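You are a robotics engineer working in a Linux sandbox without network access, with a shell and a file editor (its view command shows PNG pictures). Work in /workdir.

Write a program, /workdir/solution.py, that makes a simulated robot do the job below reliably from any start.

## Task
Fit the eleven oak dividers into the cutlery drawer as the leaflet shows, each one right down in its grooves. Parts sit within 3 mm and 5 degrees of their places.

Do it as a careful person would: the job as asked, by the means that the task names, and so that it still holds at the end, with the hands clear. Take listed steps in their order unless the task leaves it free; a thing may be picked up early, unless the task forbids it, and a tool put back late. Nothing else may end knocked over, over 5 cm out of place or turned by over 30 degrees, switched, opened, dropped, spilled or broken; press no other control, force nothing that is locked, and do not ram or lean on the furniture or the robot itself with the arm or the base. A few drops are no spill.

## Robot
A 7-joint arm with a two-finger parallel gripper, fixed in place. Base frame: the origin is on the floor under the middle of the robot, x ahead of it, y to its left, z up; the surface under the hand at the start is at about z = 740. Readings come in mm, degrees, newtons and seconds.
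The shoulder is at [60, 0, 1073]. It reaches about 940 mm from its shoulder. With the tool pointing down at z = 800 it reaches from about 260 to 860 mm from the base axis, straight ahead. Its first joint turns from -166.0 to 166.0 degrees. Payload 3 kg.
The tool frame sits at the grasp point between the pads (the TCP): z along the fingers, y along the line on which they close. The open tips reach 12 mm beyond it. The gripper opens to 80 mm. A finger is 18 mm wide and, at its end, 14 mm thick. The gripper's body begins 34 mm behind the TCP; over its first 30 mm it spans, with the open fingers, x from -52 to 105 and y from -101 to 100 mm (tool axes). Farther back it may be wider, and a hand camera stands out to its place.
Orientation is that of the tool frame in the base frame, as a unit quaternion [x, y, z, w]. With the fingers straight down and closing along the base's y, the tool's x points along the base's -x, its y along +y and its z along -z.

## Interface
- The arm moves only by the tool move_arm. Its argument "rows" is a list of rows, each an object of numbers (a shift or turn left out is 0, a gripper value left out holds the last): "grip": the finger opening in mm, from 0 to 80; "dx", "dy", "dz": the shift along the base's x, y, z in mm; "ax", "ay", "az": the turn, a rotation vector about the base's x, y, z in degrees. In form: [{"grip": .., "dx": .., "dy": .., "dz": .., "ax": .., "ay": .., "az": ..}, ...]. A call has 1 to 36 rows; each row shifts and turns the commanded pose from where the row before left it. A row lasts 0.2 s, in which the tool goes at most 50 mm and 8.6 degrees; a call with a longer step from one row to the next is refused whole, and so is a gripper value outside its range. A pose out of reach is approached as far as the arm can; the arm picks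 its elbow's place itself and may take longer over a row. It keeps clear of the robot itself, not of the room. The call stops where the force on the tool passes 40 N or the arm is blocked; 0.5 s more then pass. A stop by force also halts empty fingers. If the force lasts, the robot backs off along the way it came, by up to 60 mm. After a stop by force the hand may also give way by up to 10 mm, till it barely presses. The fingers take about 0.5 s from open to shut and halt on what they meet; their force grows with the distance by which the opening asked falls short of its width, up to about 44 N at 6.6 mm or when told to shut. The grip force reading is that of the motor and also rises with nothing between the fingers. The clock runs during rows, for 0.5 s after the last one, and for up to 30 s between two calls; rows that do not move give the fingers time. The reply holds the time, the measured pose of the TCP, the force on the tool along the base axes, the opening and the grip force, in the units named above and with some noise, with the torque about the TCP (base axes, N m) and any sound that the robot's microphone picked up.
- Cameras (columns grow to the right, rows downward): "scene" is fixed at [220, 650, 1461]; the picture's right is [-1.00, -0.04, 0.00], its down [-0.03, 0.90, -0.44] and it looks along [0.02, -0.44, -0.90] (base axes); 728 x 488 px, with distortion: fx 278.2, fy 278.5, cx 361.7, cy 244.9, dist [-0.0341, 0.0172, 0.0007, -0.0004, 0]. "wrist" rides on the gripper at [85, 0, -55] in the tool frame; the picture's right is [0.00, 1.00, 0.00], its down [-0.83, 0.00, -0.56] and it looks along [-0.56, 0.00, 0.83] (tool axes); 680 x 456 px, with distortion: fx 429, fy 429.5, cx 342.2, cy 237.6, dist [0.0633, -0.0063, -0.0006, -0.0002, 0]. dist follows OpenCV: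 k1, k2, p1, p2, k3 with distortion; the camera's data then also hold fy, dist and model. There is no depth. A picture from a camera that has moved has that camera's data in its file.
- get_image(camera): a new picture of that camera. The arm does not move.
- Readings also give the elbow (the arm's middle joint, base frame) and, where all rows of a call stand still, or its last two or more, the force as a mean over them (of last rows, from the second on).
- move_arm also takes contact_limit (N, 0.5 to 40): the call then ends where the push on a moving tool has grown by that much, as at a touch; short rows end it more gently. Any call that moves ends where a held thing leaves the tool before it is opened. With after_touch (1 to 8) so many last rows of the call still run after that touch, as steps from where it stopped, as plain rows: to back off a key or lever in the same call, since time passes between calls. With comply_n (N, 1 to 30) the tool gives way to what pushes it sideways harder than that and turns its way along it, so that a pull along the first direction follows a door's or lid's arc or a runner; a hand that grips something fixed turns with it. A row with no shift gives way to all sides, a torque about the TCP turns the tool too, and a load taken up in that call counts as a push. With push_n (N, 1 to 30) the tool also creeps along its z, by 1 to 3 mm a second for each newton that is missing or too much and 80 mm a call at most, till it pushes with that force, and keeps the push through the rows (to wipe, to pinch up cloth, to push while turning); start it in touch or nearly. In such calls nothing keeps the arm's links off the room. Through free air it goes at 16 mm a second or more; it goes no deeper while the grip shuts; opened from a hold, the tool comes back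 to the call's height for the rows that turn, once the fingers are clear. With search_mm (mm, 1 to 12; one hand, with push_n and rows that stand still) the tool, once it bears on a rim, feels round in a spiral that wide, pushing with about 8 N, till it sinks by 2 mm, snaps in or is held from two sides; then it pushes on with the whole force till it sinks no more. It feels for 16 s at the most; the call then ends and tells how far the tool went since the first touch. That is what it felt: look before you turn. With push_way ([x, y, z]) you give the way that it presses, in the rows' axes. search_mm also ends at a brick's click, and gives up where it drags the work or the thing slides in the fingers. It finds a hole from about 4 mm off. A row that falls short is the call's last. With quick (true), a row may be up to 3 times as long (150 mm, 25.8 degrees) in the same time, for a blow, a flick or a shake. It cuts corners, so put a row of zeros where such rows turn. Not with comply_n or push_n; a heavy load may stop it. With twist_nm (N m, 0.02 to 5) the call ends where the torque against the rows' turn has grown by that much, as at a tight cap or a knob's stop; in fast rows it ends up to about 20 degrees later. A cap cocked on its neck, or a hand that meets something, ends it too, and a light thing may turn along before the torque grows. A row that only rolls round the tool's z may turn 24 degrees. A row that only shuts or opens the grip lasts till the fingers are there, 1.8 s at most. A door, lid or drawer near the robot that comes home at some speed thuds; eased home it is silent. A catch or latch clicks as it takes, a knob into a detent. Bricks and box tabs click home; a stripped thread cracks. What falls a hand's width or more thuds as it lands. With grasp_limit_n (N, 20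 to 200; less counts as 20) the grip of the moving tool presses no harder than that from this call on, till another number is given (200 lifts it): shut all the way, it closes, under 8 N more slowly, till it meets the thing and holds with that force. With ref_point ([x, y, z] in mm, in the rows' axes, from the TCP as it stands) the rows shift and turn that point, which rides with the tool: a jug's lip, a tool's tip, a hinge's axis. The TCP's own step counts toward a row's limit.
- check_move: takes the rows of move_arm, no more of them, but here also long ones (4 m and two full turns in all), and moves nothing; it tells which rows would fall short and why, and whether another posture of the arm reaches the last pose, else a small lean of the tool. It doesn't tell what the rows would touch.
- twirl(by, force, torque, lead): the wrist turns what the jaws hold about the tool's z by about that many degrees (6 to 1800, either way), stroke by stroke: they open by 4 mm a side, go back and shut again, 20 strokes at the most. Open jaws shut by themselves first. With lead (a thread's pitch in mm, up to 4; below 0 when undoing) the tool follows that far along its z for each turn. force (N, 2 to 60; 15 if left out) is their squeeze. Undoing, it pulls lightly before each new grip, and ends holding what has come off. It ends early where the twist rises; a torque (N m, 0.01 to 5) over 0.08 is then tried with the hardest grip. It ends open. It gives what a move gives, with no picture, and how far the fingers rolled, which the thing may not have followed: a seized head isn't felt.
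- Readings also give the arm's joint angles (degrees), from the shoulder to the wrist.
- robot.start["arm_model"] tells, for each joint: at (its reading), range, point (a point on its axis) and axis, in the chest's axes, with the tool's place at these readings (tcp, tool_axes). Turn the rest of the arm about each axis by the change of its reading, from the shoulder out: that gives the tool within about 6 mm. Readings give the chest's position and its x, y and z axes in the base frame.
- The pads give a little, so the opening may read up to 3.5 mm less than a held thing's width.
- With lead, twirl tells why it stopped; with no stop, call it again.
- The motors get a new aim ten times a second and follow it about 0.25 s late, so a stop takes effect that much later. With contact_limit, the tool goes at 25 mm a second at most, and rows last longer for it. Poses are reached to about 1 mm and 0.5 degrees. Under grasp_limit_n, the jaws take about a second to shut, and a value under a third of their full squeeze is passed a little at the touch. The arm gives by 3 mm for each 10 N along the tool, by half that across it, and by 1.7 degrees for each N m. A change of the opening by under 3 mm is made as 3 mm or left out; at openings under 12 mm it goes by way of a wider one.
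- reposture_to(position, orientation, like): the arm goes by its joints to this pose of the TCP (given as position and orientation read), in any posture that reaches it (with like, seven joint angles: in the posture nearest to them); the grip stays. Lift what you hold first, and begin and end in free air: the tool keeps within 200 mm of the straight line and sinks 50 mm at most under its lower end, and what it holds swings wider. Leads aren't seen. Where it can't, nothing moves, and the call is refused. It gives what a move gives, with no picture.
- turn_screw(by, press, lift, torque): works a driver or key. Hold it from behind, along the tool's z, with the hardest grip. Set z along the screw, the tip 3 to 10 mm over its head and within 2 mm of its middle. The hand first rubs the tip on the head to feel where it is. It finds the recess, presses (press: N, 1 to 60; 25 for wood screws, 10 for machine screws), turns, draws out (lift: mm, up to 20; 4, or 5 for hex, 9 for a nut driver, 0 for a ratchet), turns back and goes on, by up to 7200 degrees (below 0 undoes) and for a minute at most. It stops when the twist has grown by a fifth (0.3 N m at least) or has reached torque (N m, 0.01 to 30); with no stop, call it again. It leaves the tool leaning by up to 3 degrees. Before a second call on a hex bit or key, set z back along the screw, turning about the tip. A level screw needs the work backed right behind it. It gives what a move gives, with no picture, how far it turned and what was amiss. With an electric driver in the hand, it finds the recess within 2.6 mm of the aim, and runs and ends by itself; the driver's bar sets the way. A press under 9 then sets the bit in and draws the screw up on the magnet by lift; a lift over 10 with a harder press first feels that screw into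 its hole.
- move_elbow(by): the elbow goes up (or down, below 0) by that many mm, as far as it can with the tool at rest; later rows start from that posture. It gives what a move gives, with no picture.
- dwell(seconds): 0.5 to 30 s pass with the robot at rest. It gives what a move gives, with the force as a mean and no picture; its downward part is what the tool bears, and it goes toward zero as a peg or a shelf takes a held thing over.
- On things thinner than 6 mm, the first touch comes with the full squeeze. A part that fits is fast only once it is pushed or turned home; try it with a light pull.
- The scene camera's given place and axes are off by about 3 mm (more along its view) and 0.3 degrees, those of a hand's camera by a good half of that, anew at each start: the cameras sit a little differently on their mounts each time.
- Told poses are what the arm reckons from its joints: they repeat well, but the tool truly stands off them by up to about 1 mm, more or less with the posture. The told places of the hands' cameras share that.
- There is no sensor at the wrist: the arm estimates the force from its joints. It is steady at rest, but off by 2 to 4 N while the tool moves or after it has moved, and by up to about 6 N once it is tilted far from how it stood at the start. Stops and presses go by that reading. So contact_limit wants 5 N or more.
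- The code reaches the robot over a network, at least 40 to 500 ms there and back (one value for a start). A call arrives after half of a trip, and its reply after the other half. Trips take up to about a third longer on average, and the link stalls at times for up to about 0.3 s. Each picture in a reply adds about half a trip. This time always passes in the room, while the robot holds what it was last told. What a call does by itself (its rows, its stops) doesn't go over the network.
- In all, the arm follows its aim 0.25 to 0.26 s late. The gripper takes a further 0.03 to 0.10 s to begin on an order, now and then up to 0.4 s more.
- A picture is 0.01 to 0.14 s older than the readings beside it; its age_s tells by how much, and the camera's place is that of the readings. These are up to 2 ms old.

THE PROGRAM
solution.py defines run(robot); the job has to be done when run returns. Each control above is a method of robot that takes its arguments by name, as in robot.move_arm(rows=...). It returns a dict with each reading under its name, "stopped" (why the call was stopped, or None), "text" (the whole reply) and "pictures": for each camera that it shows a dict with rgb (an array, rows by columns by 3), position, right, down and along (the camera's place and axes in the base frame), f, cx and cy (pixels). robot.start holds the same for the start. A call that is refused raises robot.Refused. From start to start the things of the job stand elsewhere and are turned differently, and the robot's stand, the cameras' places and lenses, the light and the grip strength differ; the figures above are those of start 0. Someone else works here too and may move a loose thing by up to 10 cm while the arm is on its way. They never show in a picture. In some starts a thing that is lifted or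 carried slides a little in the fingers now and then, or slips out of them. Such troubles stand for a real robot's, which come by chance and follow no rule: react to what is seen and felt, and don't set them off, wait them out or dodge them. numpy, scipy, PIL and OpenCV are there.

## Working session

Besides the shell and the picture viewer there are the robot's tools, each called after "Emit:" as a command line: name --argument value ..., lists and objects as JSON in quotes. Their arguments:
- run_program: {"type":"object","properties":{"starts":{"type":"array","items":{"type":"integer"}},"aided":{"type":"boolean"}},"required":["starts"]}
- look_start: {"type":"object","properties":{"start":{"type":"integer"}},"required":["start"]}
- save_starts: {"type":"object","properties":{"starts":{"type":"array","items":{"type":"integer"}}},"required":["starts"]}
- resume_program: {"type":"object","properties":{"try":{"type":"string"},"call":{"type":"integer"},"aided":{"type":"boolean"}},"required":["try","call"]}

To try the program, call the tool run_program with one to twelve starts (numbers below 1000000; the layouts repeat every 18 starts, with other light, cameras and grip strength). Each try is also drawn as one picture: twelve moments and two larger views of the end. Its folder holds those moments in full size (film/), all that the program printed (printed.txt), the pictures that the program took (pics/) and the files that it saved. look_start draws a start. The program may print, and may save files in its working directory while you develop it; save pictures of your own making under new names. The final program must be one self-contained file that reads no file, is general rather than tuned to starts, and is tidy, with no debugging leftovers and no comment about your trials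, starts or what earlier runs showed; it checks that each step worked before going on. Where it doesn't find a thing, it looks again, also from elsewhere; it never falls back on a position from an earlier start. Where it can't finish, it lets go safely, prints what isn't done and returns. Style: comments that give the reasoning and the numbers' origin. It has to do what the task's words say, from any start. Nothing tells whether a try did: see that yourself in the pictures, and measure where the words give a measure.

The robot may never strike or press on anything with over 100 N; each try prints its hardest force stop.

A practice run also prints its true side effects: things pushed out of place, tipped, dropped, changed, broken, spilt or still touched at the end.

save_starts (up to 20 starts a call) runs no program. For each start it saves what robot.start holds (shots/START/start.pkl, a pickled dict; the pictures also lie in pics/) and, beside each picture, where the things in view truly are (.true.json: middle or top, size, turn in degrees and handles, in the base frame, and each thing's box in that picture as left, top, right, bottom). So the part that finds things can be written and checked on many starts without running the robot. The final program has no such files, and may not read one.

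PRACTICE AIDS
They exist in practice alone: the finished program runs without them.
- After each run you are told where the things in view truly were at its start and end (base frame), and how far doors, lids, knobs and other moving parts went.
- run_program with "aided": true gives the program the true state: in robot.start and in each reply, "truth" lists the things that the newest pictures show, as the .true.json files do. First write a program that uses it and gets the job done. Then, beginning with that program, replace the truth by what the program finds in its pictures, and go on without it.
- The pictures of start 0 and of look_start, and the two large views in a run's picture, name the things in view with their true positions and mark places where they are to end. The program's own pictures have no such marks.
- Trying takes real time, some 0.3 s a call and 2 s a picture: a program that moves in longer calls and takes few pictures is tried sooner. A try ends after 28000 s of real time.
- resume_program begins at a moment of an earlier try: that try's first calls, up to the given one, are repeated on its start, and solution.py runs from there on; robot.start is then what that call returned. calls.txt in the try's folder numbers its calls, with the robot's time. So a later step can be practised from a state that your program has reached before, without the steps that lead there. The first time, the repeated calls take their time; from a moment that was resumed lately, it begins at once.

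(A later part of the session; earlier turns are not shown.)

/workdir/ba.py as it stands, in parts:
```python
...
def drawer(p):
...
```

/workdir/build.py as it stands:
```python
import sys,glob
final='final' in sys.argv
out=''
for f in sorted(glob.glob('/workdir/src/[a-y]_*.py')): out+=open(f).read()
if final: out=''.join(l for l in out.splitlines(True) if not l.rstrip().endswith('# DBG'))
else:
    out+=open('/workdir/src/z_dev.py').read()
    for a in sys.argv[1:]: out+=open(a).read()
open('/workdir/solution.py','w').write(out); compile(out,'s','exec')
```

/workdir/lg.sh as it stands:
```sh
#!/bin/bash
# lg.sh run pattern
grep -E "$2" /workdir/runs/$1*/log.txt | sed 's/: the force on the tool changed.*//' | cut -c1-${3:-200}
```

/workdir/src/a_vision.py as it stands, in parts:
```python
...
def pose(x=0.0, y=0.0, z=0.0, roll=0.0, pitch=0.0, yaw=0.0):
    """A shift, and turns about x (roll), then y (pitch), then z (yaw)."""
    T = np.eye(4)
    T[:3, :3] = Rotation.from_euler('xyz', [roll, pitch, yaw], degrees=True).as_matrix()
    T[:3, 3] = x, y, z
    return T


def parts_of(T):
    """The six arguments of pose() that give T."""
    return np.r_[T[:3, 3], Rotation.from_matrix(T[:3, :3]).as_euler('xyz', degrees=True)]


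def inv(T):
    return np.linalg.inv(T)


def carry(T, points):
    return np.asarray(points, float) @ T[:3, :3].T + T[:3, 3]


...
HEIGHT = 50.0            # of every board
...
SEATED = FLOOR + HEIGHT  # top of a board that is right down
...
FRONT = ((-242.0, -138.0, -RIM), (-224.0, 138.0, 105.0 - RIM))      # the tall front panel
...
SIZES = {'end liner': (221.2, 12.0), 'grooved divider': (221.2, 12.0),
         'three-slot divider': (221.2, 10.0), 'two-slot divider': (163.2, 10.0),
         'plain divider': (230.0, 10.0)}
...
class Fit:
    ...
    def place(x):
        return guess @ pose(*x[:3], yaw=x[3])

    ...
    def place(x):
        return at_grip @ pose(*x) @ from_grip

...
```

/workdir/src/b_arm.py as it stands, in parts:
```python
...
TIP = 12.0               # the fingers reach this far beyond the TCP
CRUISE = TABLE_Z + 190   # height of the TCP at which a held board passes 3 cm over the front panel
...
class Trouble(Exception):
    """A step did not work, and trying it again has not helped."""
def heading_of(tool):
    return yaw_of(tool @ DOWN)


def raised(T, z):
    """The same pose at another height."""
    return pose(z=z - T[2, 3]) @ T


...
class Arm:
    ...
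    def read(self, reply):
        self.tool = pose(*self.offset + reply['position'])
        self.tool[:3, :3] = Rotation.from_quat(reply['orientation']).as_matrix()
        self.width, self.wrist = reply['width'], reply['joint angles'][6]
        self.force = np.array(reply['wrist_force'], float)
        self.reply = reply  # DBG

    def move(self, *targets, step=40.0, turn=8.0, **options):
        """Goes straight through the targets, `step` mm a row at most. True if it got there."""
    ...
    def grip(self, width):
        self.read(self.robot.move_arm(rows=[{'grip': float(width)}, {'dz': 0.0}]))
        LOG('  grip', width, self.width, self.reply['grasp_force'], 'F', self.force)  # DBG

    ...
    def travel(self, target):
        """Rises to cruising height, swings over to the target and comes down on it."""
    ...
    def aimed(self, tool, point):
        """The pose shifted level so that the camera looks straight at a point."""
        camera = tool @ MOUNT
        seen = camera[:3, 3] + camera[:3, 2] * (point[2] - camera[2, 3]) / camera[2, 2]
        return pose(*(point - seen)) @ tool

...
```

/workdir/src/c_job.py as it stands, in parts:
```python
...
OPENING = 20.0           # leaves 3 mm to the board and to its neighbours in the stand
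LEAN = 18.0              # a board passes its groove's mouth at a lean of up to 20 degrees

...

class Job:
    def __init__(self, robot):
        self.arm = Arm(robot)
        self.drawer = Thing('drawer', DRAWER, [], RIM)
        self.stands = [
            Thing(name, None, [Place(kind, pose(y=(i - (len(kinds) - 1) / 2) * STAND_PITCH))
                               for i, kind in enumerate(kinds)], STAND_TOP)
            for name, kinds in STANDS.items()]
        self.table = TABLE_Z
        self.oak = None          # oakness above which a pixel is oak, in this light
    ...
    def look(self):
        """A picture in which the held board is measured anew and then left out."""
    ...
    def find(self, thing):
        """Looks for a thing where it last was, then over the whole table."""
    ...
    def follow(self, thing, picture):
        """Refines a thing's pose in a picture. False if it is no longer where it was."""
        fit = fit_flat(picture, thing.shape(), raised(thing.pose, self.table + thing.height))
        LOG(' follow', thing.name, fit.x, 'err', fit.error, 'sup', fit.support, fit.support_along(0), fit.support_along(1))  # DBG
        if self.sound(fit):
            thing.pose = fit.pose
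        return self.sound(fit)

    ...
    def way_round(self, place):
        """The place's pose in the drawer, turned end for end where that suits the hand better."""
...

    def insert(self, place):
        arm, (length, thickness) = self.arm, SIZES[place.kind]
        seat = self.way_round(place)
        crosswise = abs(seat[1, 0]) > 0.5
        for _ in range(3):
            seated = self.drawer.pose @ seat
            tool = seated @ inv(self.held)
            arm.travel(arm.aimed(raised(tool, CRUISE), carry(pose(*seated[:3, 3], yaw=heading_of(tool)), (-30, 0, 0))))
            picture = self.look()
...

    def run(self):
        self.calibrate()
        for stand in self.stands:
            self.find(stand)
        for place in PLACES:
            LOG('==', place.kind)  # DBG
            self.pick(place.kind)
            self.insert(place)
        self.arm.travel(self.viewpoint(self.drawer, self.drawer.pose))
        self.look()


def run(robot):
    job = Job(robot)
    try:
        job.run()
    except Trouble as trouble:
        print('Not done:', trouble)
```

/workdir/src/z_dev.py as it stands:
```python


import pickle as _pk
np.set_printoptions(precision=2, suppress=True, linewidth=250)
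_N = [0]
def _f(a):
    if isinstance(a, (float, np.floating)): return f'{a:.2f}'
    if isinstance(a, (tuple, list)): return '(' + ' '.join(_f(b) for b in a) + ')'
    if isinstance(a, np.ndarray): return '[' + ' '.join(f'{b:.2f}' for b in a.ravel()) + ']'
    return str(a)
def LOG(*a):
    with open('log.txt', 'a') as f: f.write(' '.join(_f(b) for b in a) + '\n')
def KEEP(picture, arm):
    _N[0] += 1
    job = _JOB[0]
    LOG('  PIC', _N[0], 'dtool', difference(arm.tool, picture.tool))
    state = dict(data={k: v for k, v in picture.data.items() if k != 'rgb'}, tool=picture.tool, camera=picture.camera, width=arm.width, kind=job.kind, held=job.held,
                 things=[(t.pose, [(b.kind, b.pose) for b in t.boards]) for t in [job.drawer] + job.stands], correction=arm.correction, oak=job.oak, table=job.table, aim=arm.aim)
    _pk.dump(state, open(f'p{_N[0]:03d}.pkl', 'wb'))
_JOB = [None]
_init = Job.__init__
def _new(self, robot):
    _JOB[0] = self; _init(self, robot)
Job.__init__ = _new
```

View /workdir/v/p.jpg

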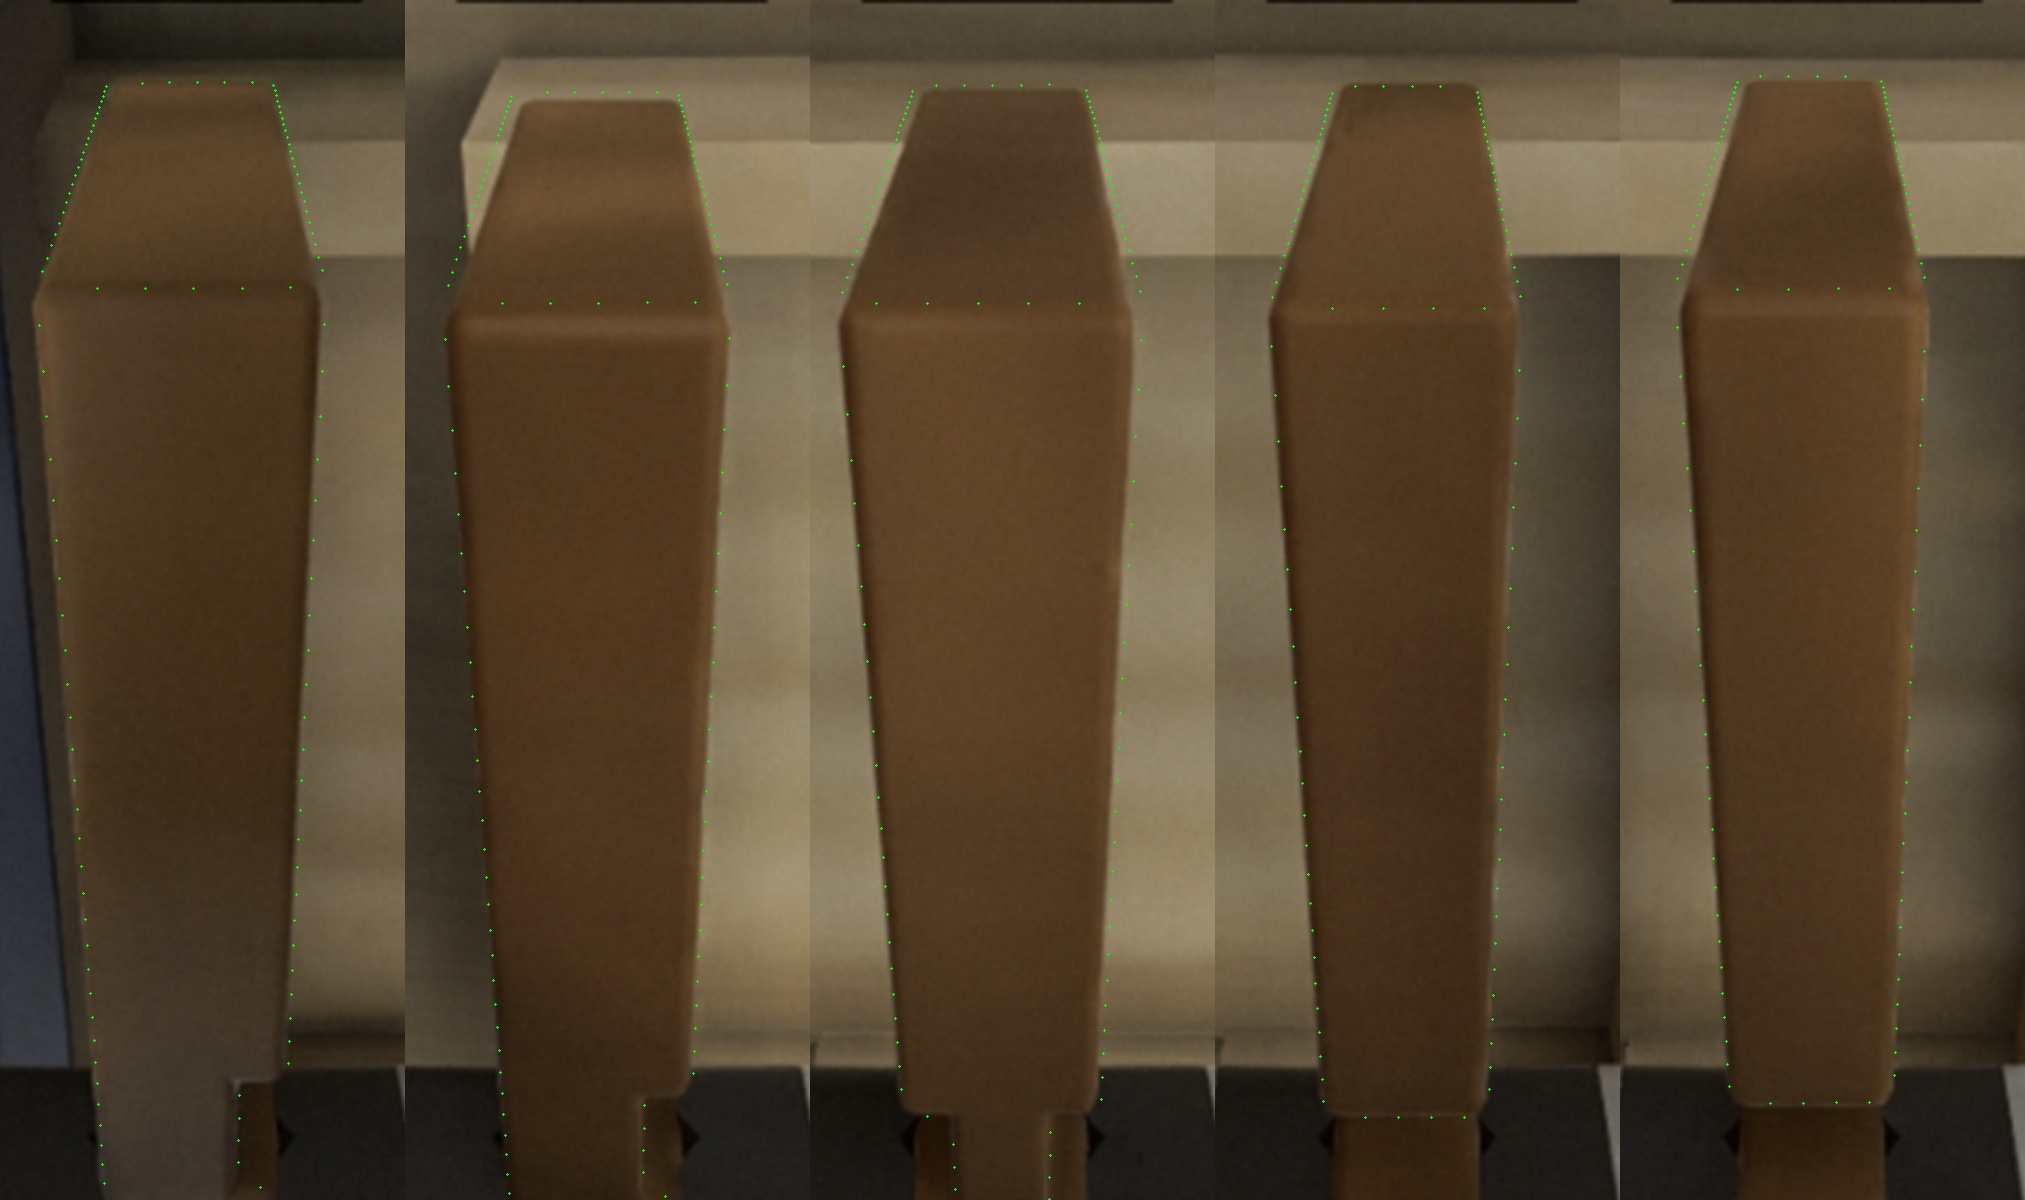

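View /workdir/v/q.jpg

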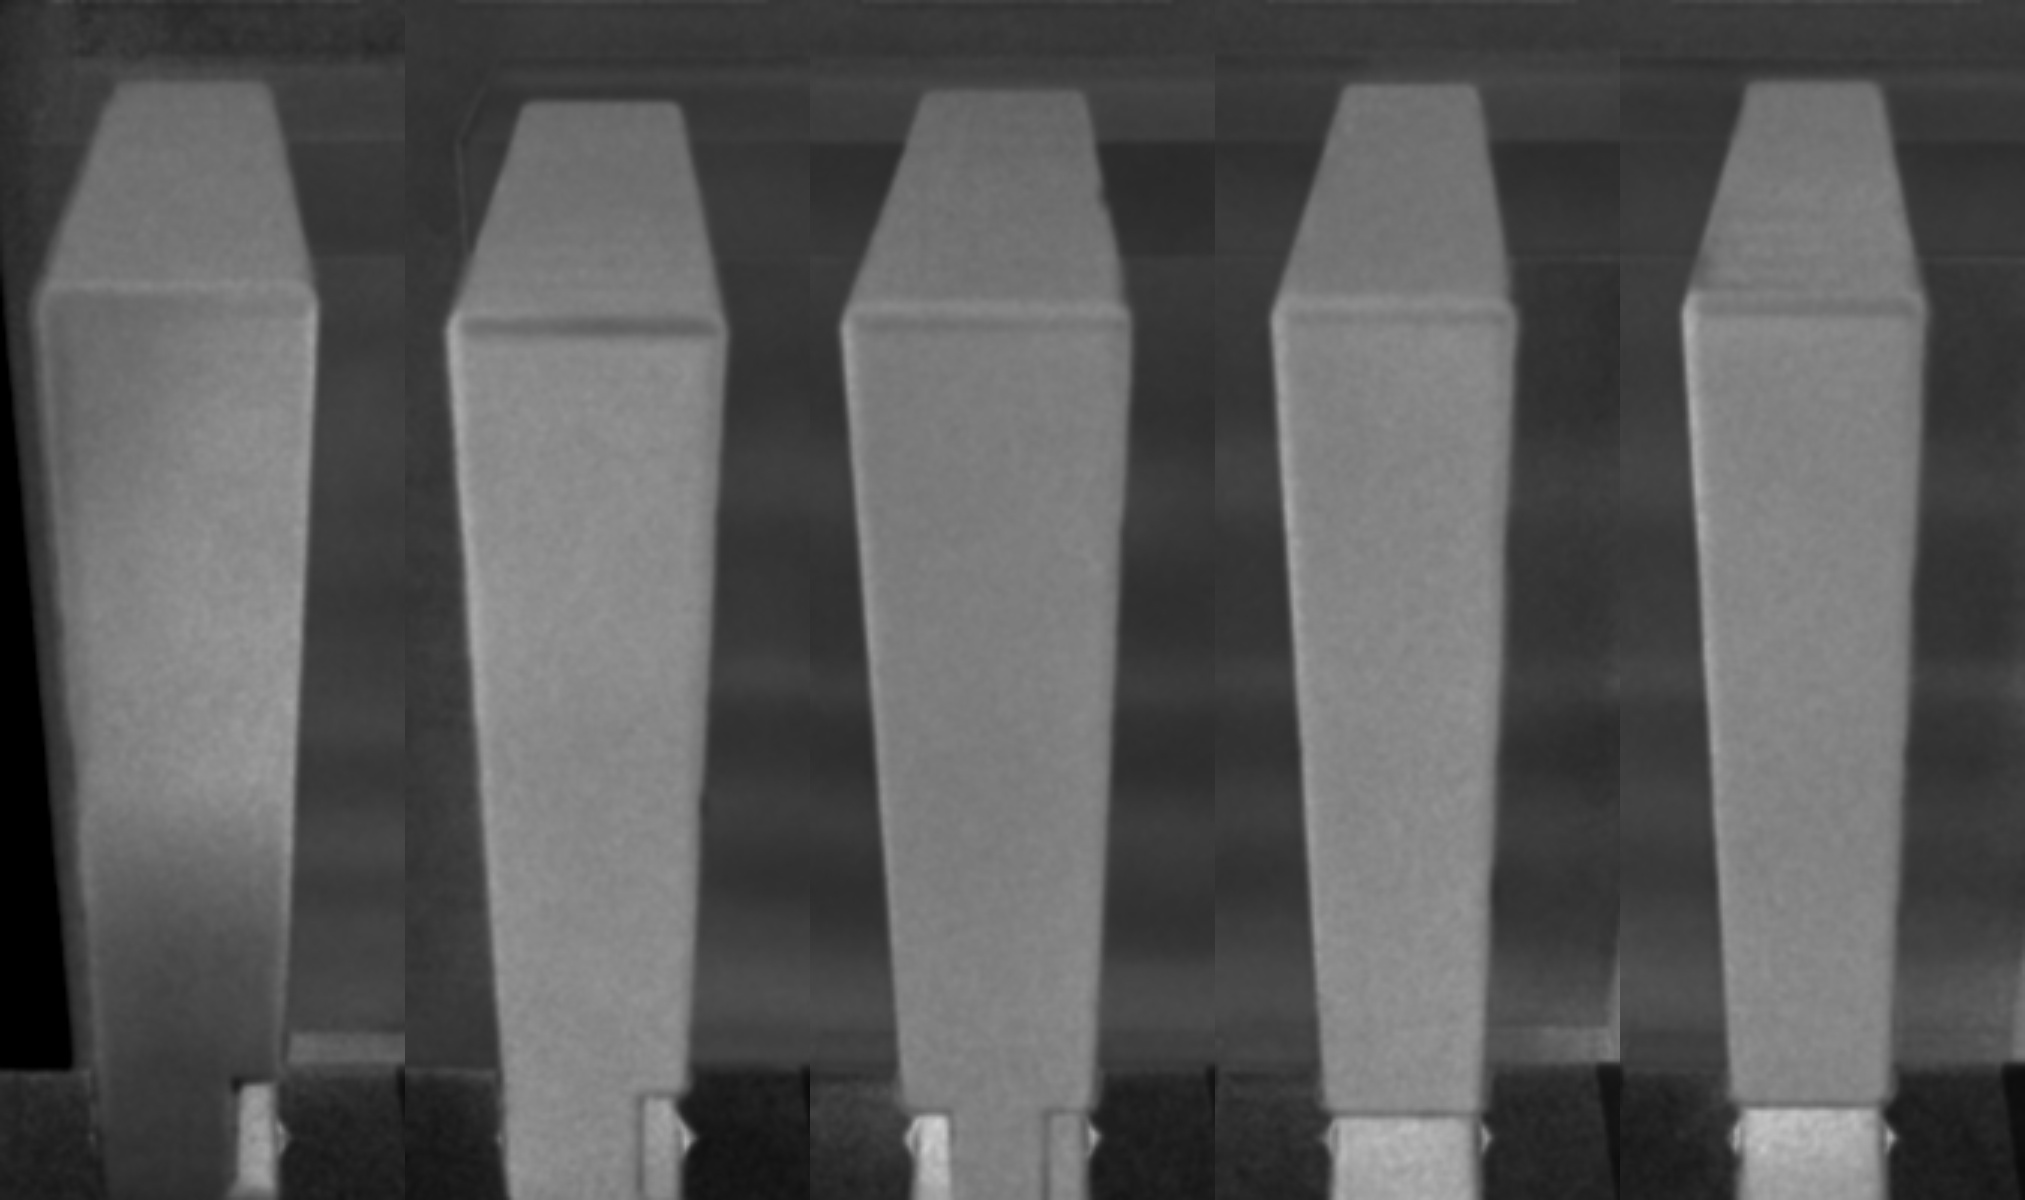

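```bash
cd /workdir && python - <<'E'
s=open('src/c_job.py').read()
a=s.index("    def insert(self, place):"); b=s.index("    def run(self):")
s=s[:a]+'''    def hover(self, place):
        """Brings the board over its place and finds the drawer anew. Gives the place's grooves."""
        for _ in range(3):
            seat = self.way_round(place)
            seated = self.drawer.pose @ seat
            tool = raised(seated @ inv(self.held), CRUISE)
            self.arm.travel(self.arm.aimed(tool, carry(pose(*seated[:3, 3], yaw=heading_of(tool)), (-30, 0, 0))))
            picture = self.look()
            if self.follow(self.drawer, picture):
                self.held = self.held @ pose(y=parts_of(inv(self.held) @ picture.held.pose)[1])
                return Grooves(place.kind, self.drawer.pose, seat, self.held, self.arm.shoulder)
            self.find(self.drawer)
        raise Trouble('the drawer could not be measured')

    def where(self, grooves, label):  # DBG
        g, arm = grooves, self.arm  # DBG
        length, thickness = SIZES[self.kind]  # DBG
        B = inv(g.mouth) @ arm.tool @ self.held  # DBG
        p = carry(B, [(e * length / 2, g.side * thickness / 2, -HEIGHT) for e in (g.end, -g.end)])  # DBG
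        LOG('   at', label, 'along', g.end * p[0, 0] - length / 2, 'across', g.side * p[:, 1] - thickness / 2 + p[:, 2] * np.tan(np.radians(g.side * parts_of(B)[3])), 'depth', -p[:, 2], 'F', arm.force @ g.mouth[:3, :3] * [g.end, g.side, 1], 'M', np.array(arm.reply['moment']) @ g.mouth[:3, :3])  # DBG

    def steer(self, grooves, *stages, **options):
        return self.arm.move(*(grooves.board(*stage) @ inv(self.held) for stage in stages), **options)

    def enter(self, grooves):
        """Feels the board 10 mm into its grooves. True if both ends have gone in."""
        dip = (SIZES[self.kind][1] - 1.6) * np.tan(np.radians(LEAN)) + 0.5
        if not self.steer(grooves, (-1.3, -1.3, -25, 6, 5.5), (-1.3, -1.3, -4, LEAN, 5.5), step=20, turn=4):
            return False
        self.where(grooves, 'above')  # DBG
        for label, stage in (('dip', (-1.3, -1.3, dip, LEAN, 5.5)), ('along', (1.6, -1.3, dip, LEAN, 5.5)),
                             ('level', (1.6, -1.3, dip, LEAN, 0)), ('across', (1.0, 1.7, dip, LEAN, 0)),
                             ('upright', (0.6, 1.5, 5.5, 0)), ('in', (0.5, 0.4, 10, 0))):
            went = self.steer(grooves, stage, step=1.5, turn=2.5, contact_limit=20)
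            self.where(grooves, label)  # DBG
            if not went:
                return False
        picture = self.look()
        depths = grooves.depths(picture.tool @ picture.held.pose)
        LOG('   depths', depths)  # DBG
        if depths.min() < 4.5:
            self.held = picture.held.pose
            return False
        return True

    def lower(self, grooves):
        """Takes the board down its grooves as far as the fingers can follow it."""
        if self.kind == 'end liner':
            tips = (grooves.board(0, 0, 0) @ inv(self.held))[2, 3] - TIP - self.drawer.pose[2, 3]
            depth, lean = (tips - (FRONT[1][2] - 16), 2) if grooves.at_front else (tips - 1.5, 0)
            self.steer(grooves, (0.5, 0.4, depth, lean), step=3, contact_limit=12)
            self.where(grooves, 'down')  # DBG
            return True
        goals = [(HEIGHT / 2 - 4, 3), (HEIGHT / 2 + 4, 1.2)] * (self.kind == 'two-slot divider')
        for depth, step in goals + [(grooves.deep - 4, 3), (grooves.deep + 3, 1.2)]:
            for _ in range(3):
                went = self.steer(grooves, (0.5, 0.4, depth), step=step, contact_limit=9)
                self.where(grooves, 'down')  # DBG
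                reached = grooves.depths(self.arm.tool @ self.held).mean()
                if went or reached > grooves.deep - 1.5:
                    break
                ring = [(0.3 + 1.8 * np.cos(a), 0.3 + 1.8 * np.sin(a), reached + 1.2)
                        for a in np.radians(np.arange(45, 406, 90))]
                self.steer(grooves, *ring, (0.5, 0.4, reached + 1.2), step=1.2, contact_limit=20)
                self.where(grooves, 'wiggled')  # DBG
            else:
                return False
        return True

    def insert(self, place):
        for _ in range(4):
            grooves = self.hover(place)
            if self.enter(grooves) and self.lower(grooves):
                self.look()  # DBG
                self.arm.grip(15 if grooves.at_front else OPENING)
                self.kind = None
                self.drawer.boards.append(place)
                self.arm.move(pose(z=30) @ self.arm.aim, step=8)
                return
            LOG(' RETRY')  # DBG
            self.arm.move(raised(self.arm.aim, self.drawer.pose[2, 3] + 75), step=6)
        raise Trouble(f'a {place.kind} would not go into its grooves')

'''+s[b:]
s=s.replace('''class Job:
''','''class Grooves:
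    """The pair of grooves of one place, and the poses of a board on its way into them."""

    def __init__(self, kind, drawer, seat, held, shoulder):
        crosswise = abs(seat[1, 0]) > 0.5
        # The crosswise boards enter at the rim, the lengthwise ones at the top of the crosswise ones.
        self.deep = HEIGHT - SEATED * crosswise
        self.mouth = drawer @ seat @ pose(z=self.deep - HEIGHT)
        self.at_front = kind == 'end liner' and seat[0, 3] < 0
        # The end under the camera leads. A liner leans inward, the others toward the robot.
        self.end = np.sign(held[0, 0])
        self.side = 1 if kind == 'end liner' else np.sign((inv(self.mouth) @ pose(*shoulder))[1, 3])
        self.length, thickness = SIZES[kind]
        self.corner = np.array([self.end * self.length / 2, self.side * thickness / 2, 0])

    def board(self, along, across, depth, lean=0.0, rise=0.0):
        """The board's pose with its leading low corner at a depth and its other end higher by `rise`.

        `along` and `across` are how far it is off the middle of its play at the mouth, toward its
        leading end and toward the side to which it leans.
        """
        shift = self.end * along, self.side * (across - depth * np.tan(np.radians(lean))), -depth
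        tilt = pose(*self.corner + shift, roll=-self.side * lean, pitch=self.end * np.degrees(rise / self.length))
        return self.mouth @ tilt @ pose(*(0, 0, HEIGHT) - self.corner)

    def depths(self, board):
        """How deep the two ends of a board at this pose are in the grooves."""
        ends = [(end * self.length / 2, 0, -HEIGHT) for end in (self.end, -self.end)]
        return -carry(inv(self.mouth) @ board, ends)[:, 2]


class Job:
''')
s=s.replace("LEAN = 18.0 ","LEAN = 19.0 ")
open('src/c_job.py','w').write(s)
E
python build.py
```

```text
(no output)
```

Emit:
run_program --starts '[7]'

```text
start 7: the program ran to its end; ended at 368 s after 183 calls; force stops 0; side effects: cd cross1 is still touched; picture: runs/012_start7/film.png
truly, at the start (base frame, mm): drawer carcass middle [400.0, 419.0, 792.0], turned -38.0 degrees; end liner middle [123.0, 733.0, 771.0], turned 31.0 degrees; end liner middle [174.0, 648.0, 771.0], turned 31.0 degrees; grooved divider middle [140.0, 705.0, 771.0], turned 31.0 degrees; three-slot divider middle [107.0, 762.0, 771.0], turned 31.0 degrees; three-slot divider middle [157.0, 677.0, 771.0], turned 31.0 degrees; two-slot divider middle [601.0, 157.0, 771.0], turned 66.0 degrees; two-slot divider middle [662.0, 131.0, 771.0], turned 66.0 degrees; two-slot divider middle [722.0, 104.0, 771.0], turned 66.0 degrees; plain divider middle [632.0, 144.0, 771.0], turned 66.0 degrees; plain divider middle [692.0, 117.0, 771.0], turned 66.0 degrees; plain divider middle [752.0, 91.0, 771.0], turned 66.0 degrees; slotted stand middle [140.0, 705.0, 749.0], turned -59.0 degrees
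truly, at the end (base frame, mm): drawer carcass middle [398.0, 420.0, 792.0], turned -38.0 degrees; end liner middle [572.0, 282.0, 777.0], turned 52.0 degrees; end liner middle [253.0, 535.0, 777.0], turned -129.0 degrees; grooved divider middle [439.0, 388.0, 777.0], turned 52.0 degrees; three-slot divider middle [524.0, 314.0, 861.0], turned 52.0 degrees; three-slot divider middle [483.0, 352.0, 777.0], turned 52.0 degrees; two-slot divider middle [601.0, 157.0, 771.0], turned 66.0 degrees; two-slot divider middle [662.0, 131.0, 771.0], turned 66.0 degrees; two-slot divider middle [722.0, 104.0, 771.0], turned 66.0 degrees; plain divider middle [632.0, 144.0, 771.0], turned 66.0 degrees; plain divider middle [692.0, 117.0, 771.0], turned 66.0 degrees; plain divider middle [752.0, 91.0, 771.0], turned 66.0 degrees; slotted stand middle [677.0, 124.0, 749.0], turned -24.0 degrees; leaflet middle [598.0, 656.0, 873.0], turned -37.0 degrees
Not done: a three-slot divider would not go into its grooves
```

```bash
cd /workdir && ./lg.sh 012 '==|  at |held|follow dr|depths|RETRY|stopped|confirm' 150 | sed 's/sup.*err.*//; s/ M \[.*//' | head -130
```

```text
 confirm drawer [414.69 406.44 805.58 0.00 0.00 -38.02] 0.96 (0.99 568) (0.92 430) 0.91
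 confirm stand of crosswise boards [139.80 704.27 794.95 0.00 0.00 30.55] 0.99 (0.99 662) (1.00 90) 1.00
 confirm stand of lengthwise boards [676.72 124.55 794.87 0.00 0.00 66.18] 0.98 (0.98 780) (1.00 36) 1.00
== end liner
  held [-0.71 0.44 -1.15 -0.60 1.77 0.43] grip [-41.30 -0.10 -2.45 0.61 -2.00 -0.45] 
 follow drawer [0.00 0.48 0.78 -0.02] err [0.11 0.14 0.14 0.05] sup 0.99 (1.00 143) (0.98 53)
   at above along -1.42 across [-2.19 -3.74] depth [-3.78 -9.19] F [-0.92 -0.04 0.30]
   at dip along -0.97 across [-2.15 -3.69] depth [4.02 -1.39] F [0.14 -0.62 0.40]
   at along along -0.16 across [-2.07 -3.72] depth [4.50 -1.49] F [-4.57 -1.10 1.20]
   at level along -0.18 across [-2.07 -1.54] depth [4.50 2.84] F [-6.20 0.06 2.30]
   at across along 0.25 across [1.14 1.67] depth [5.20 3.54] F [-2.93 -1.13 0.00]
   at upright along 0.19 across [1.21 0.85] depth [5.88 5.19] F [-1.54 0.96 0.20]
   at in along 0.22 across [0.92 0.57] depth [8.98 8.29] F [-0.73 1.98 3.90]
  held [0.19 -0.64 0.64 -0.31 -0.65 -0.08] grip [-42.29 0.16 -2.49 0.31 0.42 0.08] 
   depths [9.71 6.63]
   at down along 0.29 across [0.73 0.76] depth [14.98 15.00] F [0.10 1.58 -0.10]
  held [0.21 -0.90 1.09 -0.07 -0.95 -0.26] grip [-42.33 0.27 -2.72 0.07 0.71 0.26] 
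== end liner
  held [0.73 0.09 -0.01 -0.65 -0.63 0.01] grip [-42.49 -0.07 -1.31 0.65 0.58 -0.00] 
 follow drawer [-2.26 0.35 0.49 0.05] err [0.22 0.19 0.16 0.07] sup 0.89 (0.89 135) (1.00 6)
   at above along -1.59 across [-0.60 -2.64] depth [-3.95 -10.79] F [0.99 1.26 0.40]
   at dip along -1.58 across [-0.79 -2.49] depth [4.16 -1.70] F [0.02 1.64 0.50]
   at along along 0.31 across [-0.47 -2.76] depth [4.18 -2.73] F [-2.66 0.83 -0.60]
   at level along 0.59 across [-0.62 0.07] depth [4.11 3.76] F [-2.95 0.29 -1.10]
   at across along 0.50 across [1.44 1.86] depth [3.47 3.82] F [0.48 -1.65 1.30]
   at upright along 0.30 across [1.66 1.92] depth [5.77 4.99] F [1.00 -0.66 0.50]
   at in along 0.46 across [0.62 1.08] depth [10.12 9.15] F [0.60 1.57 0.30]
  held [-7.08 -0.30 -1.37 -0.01 0.60 -0.24] grip [-34.67 0.07 -0.79 0.01 -0.66 0.24] 
   depths [10.50 11.47]
   at down along 0.07 across [0.49 0.94] depth [34.12 33.15] F [0.71 1.22 0.50]
  held [-4.78 0.47 -11.80 0.03 6.53 0.21] grip [-37.87 -0.42 5.74 -0.00 -6.59 -0.21] 
== grooved divider
  held [1.03 -0.13 -0.56 -0.58 0.12 -0.15] grip [-42.34 0.05 -2.93 0.58 -0.24 0.14] 
 follow drawer [-0.75 -0.36 0.25 -0.05] err [0.13 0.05 0.10 0.02] sup 0.90 (0.97 247) (0.80 163)
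   at above along -1.92 across [0.10 -2.11] depth [-3.97 -10.26] F [0.46 1.55 0.50]
   at dip along -1.73 across [-0.17 -2.37] depth [3.53 -2.76] F [0.48 0.77 0.60]
   at along along -0.23 across [-0.05 -2.46] depth [3.41 -4.05] F [-3.36 0.10 0.40]
   at level along 0.28 across [-0.37 -0.01] depth [3.62 2.85] F [-2.27 -1.26 1.00]
   at across along 0.29 across [-0.23 0.23] depth [3.59 3.40] F [-0.16 -4.08 0.10]
   at upright along 0.17 across [0.55 1.00] depth [5.21 4.27] F [0.34 -2.31 1.30]
   at in along -0.00 across [-0.25 0.20] depth [10.09 8.56] F [0.85 -1.82 1.70]
  held [-6.94 0.01 -0.70 -0.00 0.20 -0.13] grip [-34.37 0.04 -2.82 0.00 -0.32 0.13] 
   depths [10.55 9.70]
   at down along -0.02 across [-0.35 0.10] depth [50.84 48.52] F [-3.08 -2.28 3.80]
   at down along 0.13 across [-0.29 -0.24] depth [57.31 55.39] F [1.33 -2.83 4.70]
  held [3.75 0.09 -5.29 0.00 1.28 -0.12] grip [-45.10 -0.05 0.89 -0.01 -1.39 0.12] 
== three-slot divider
  held [1.32 -0.38 -2.69 0.27 0.99 -0.14] grip [-42.70 0.27 -1.60 -0.27 -1.22 0.14] 
 follow drawer [-0.07 -0.28 0.23 0.01] err [0.05 0.05 0.08 0.02] sup 0.88 (0.96 225) (0.83 375)
   at above along -1.67 across [-1.40 -2.88] depth [-3.78 -10.85] F [0.89 -0.32 -0.90]
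   at dip along -0.85 across [-1.17 -2.67] depth [3.90 -3.36] F [0.64 0.00 0.90]
   at along along -0.03 across [-0.96 -2.73] depth [3.58 -5.24] F [-2.50 -0.58 0.70]
   at level along 0.01 across [-1.01 -1.62] depth [2.91 0.72] F [-3.30 0.18 0.70]
   at across along 0.12 across [-0.04 0.26] depth [3.33 1.84] F [-1.42 -4.87 0.90]
   at upright along 1.01 across [0.56 2.14] depth [4.97 3.91] F [0.59 -2.00 1.70]
   at in along 0.74 across [0.32 1.31] depth [9.23 6.99] F [1.05 -0.45 4.50]
  held [0.48 0.21 1.31 -0.23 -2.53 0.08] grip [-42.06 0.24 -3.01 0.23 2.29 -0.07] 
   depths [13.07 0.86]
 RETRY
  held [0.00 -0.04 -0.07 -0.06 -0.26 -0.10] grip [-42.08 0.21 -2.75 0.29 2.55 0.03] 
 follow drawer [0.10 0.21 0.28 -0.03] err [0.05 0.05 0.07 0.02] sup 0.87 (0.96 226) (0.82 375)
   at above along -1.46 across [-1.93 -3.89] depth [-3.93 -11.35] F [0.15 0.52 1.20]
   at dip along -1.35 across [-1.56 -3.51] depth [3.27 -4.15] F [1.60 0.90 0.20]
   at along along -0.83 across [-1.77 -3.41] depth [3.34 -4.60] F [-4.12 -0.05 -0.70]
   at level along -0.39 across [-1.60 -0.89] depth [3.15 0.51] F [-4.47 0.47 0.90]
   at across along -0.44 across [-0.07 1.23] depth [3.35 0.62] F [-1.99 -1.23 -1.00]
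   at upright along -0.04 across [0.51 2.48] depth [5.41 3.30] F [-2.19 -1.96 2.00]
   at in along 0.82 across [-0.11 0.86] depth [9.03 7.13] F [-0.02 1.42 3.40]
  held [-0.47 -0.07 2.16 0.12 -2.44 -0.12] grip [-41.77 0.26 -3.39 0.11 4.73 0.04] 
   depths [11.60 -0.16]
 RETRY
  held [0.01 0.09 0.06 -0.01 -0.30 0.01] grip [-41.80 0.18 -3.23 0.11 5.03 0.02] 
 follow drawer [0.07 -0.04 0.25 -0.03] err [0.05 0.05 0.07 0.02] sup 0.87 (0.96 223) (0.82 374)
   at above along -0.93 across [-2.13 -4.12] depth [-4.03 -11.16] F [1.19 0.21 1.00]
   at dip along -0.36 across [-1.65 -3.57] depth [3.76 -2.98] F [0.43 1.83 1.30]
   at along along -0.32 across [-1.72 -4.65] depth [3.56 -5.42] F [-5.05 0.55 0.60]
   at level along 0.08 across [-1.84 -2.57] depth [3.00 0.81] F [-3.72 1.42 0.50]
   at across along -0.00 across [-0.12 0.36] depth [3.20 0.83] F [-3.84 -0.66 -0.50]
   at upright along 0.21 across [0.34 1.02] depth [4.85 3.01] F [-3.09 -0.36 1.40]
   at in along 0.36 across [-0.09 0.58] depth [8.69 7.65] F [-3.31 0.33 1.40]
  held [0.05 -0.17 0.10 -0.10 -0.63 -0.25] grip [-41.86 0.16 -3.03 0.22 5.36 0.30] 
   depths [9.96 6.26]
   at down along 0.34 across [0.10 -0.03] depth [50.20 50.16] F [-5.31 0.38 2.80]
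   at down along 0.60 across [-0.16 0.09] depth [57.25 57.01] F [-1.78 0.65 3.60]
  held [1.60 0.26 -1.98 -0.01 -0.69 -0.24] grip [-43.38 -0.27 -0.88 0.13 5.42 0.27] 
== three-slot divider
  held [1.02 -0.84 -0.65 0.51 -0.49 -0.46] grip [-43.47 0.46 -2.49 -0.51 0.49 0.46] 
 follow drawer [-0.18 -0.48 0.38 -0.10] err [0.04 0.06 0.07 0.02] sup 0.89 (0.83 203) (0.93 443)
   at above along 0.15 across [-1.85 -4.21] depth [-4.07 -10.15] F [0.12 0.80 0.90]
   at dip along -0.21 across [-1.60 -4.06] depth [3.51 -3.15] F [1.46 1.52 0.50]
   at along along 0.42 across [-1.29 -3.58] depth [3.50 -4.46] F [-4.59 0.33 0.40]
   at level along 0.98 across [-1.55 -1.20] depth [3.27 1.22] F [-3.19 0.49 0.50]
   at across along 1.00 across [-0.95 0.01] depth [3.19 1.23] F [-2.32 -2.76 0.90]
   at upright along 1.80 across [-0.05 0.56] depth [5.71 4.54] F [0.25 -0.33 0.90]
   at in along 1.25 across [-0.64 0.37] depth [9.99 6.25] F [0.15 1.16 3.20]
  held [1.62 0.02 2.05 0.26 -3.06 -0.48] grip [-44.28 0.43 -3.20 -0.24 3.06 0.47] 
   depths [13.90 -1.85]
 RETRY
  held [-0.61 0.61 -1.47 -0.44 0.93 0.43] grip [-43.64 0.17 -2.43 0.20 2.13 0.06] 
 follow drawer [0.32 -0.23 0.26 -0.00] err [0.04 0.06 0.07 0.02] sup 0.92 (0.91 203) (0.93 435)
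   at above along -0.56 across [-2.60 -4.83] depth [-4.72 -11.06] F [0.53 0.35 -0.70]
   at dip along -0.47 across [-2.76 -4.93] depth [2.08 -3.88] F [-0.82 0.90 2.90]
   at along along 2.62 across [-2.34 -4.51] depth [2.28 -3.68] F [-0.66 0.14 2.00]
   at level along 2.60 across [-2.69 -2.25] depth [2.16 1.94] F [0.17 -0.26 0.90]
   at across along 1.48 across [1.13 1.27] depth [2.43 1.78] F [0.02 -0.14 2.60]
   at upright along 1.86 across [0.81 0.19] depth [3.16 4.19] F [0.09 1.72 4.70]
   at in along 1.01 across [-0.02 -0.63] depth [6.18 6.82] F [-1.78 1.29 7.50]
  held [-0.03 -0.21 -4.67 -0.16 4.88 0.14] grip [-44.21 0.15 -2.29 -0.10 -1.82 0.32] 
   depths [1.27 20.30]
 RETRY
  held [0.16 -0.40 -6.56 -0.32 4.30 -0.24] grip [-44.57 0.36 0.93 0.18 -6.12 0.53] 
 follow drawer [-0.13 0.29 0.41 -0.05] err [0.04 0.07 0.07 0.03] sup 0.91 (0.89 205) (0.92 444)
   at above along 0.20 across [-2.05 -3.02] depth [-5.17 -10.32] F [1.59 0.39 0.60]
   at dip along 0.14 across [-2.74 -4.13] depth [1.65 -3.57] F [0.48 1.41 0.80]
   at along along 2.86 across [-2.48 -3.89] depth [1.92 -3.48] F [-0.66 0.78 1.10]
   at level along 2.62 across [-2.51 -2.44] depth [1.90 0.35] F [1.25 0.28 1.30]
   at across along 2.65 across [0.51 1.31] depth [1.78 0.91] F [0.97 0.25 1.90]
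   at upright along 2.07 across [1.07 0.65] depth [3.06 2.57] F [-1.19 1.71 4.30]
   at in along 1.55 across [-0.03 -0.44] depth [7.07 7.56] F [-1.28 0.64 4.70]
  held [0.48 0.46 -3.32 -0.08 4.69 0.04] grip [-44.63 0.13 -2.63 -0.05 -6.51 0.27] 
   depths [1.36 19.84]
 RETRY
  held [-0.20 0.06 0.38 0.09 0.02 0.04] grip [-44.42 0.09 -3.04 -0.15 -6.54 0.24] 
 follow drawer [0.03 -0.06 0.08 -0.01] err [0.04 0.07 0.06 0.03] sup 0.92 (0.94 233) (0.91 457)
   at above along 0.00 across [-2.20 -3.91] depth [-5.19 -10.01] F [0.98 0.11 1.40]
   at dip along 0.65 across [-2.68 -4.98] depth [1.64 -4.04] F [0.53 0.99 2.80]
   at along along 2.31 across [-2.39 -4.77] depth [1.85 -4.23] F [-0.94 0.75 1.40]
   at level along 2.68 across [-2.27 -2.38] depth [1.72 1.53] F [0.83 0.24 1.20]
   at across along 2.26 across [0.76 0.15] depth [1.75 1.09] F [0.88 -0.19 1.60]
   at upright along 1.81 across [0.91 0.50] depth [2.62 2.63] F [-0.24 2.11 2.80]
```

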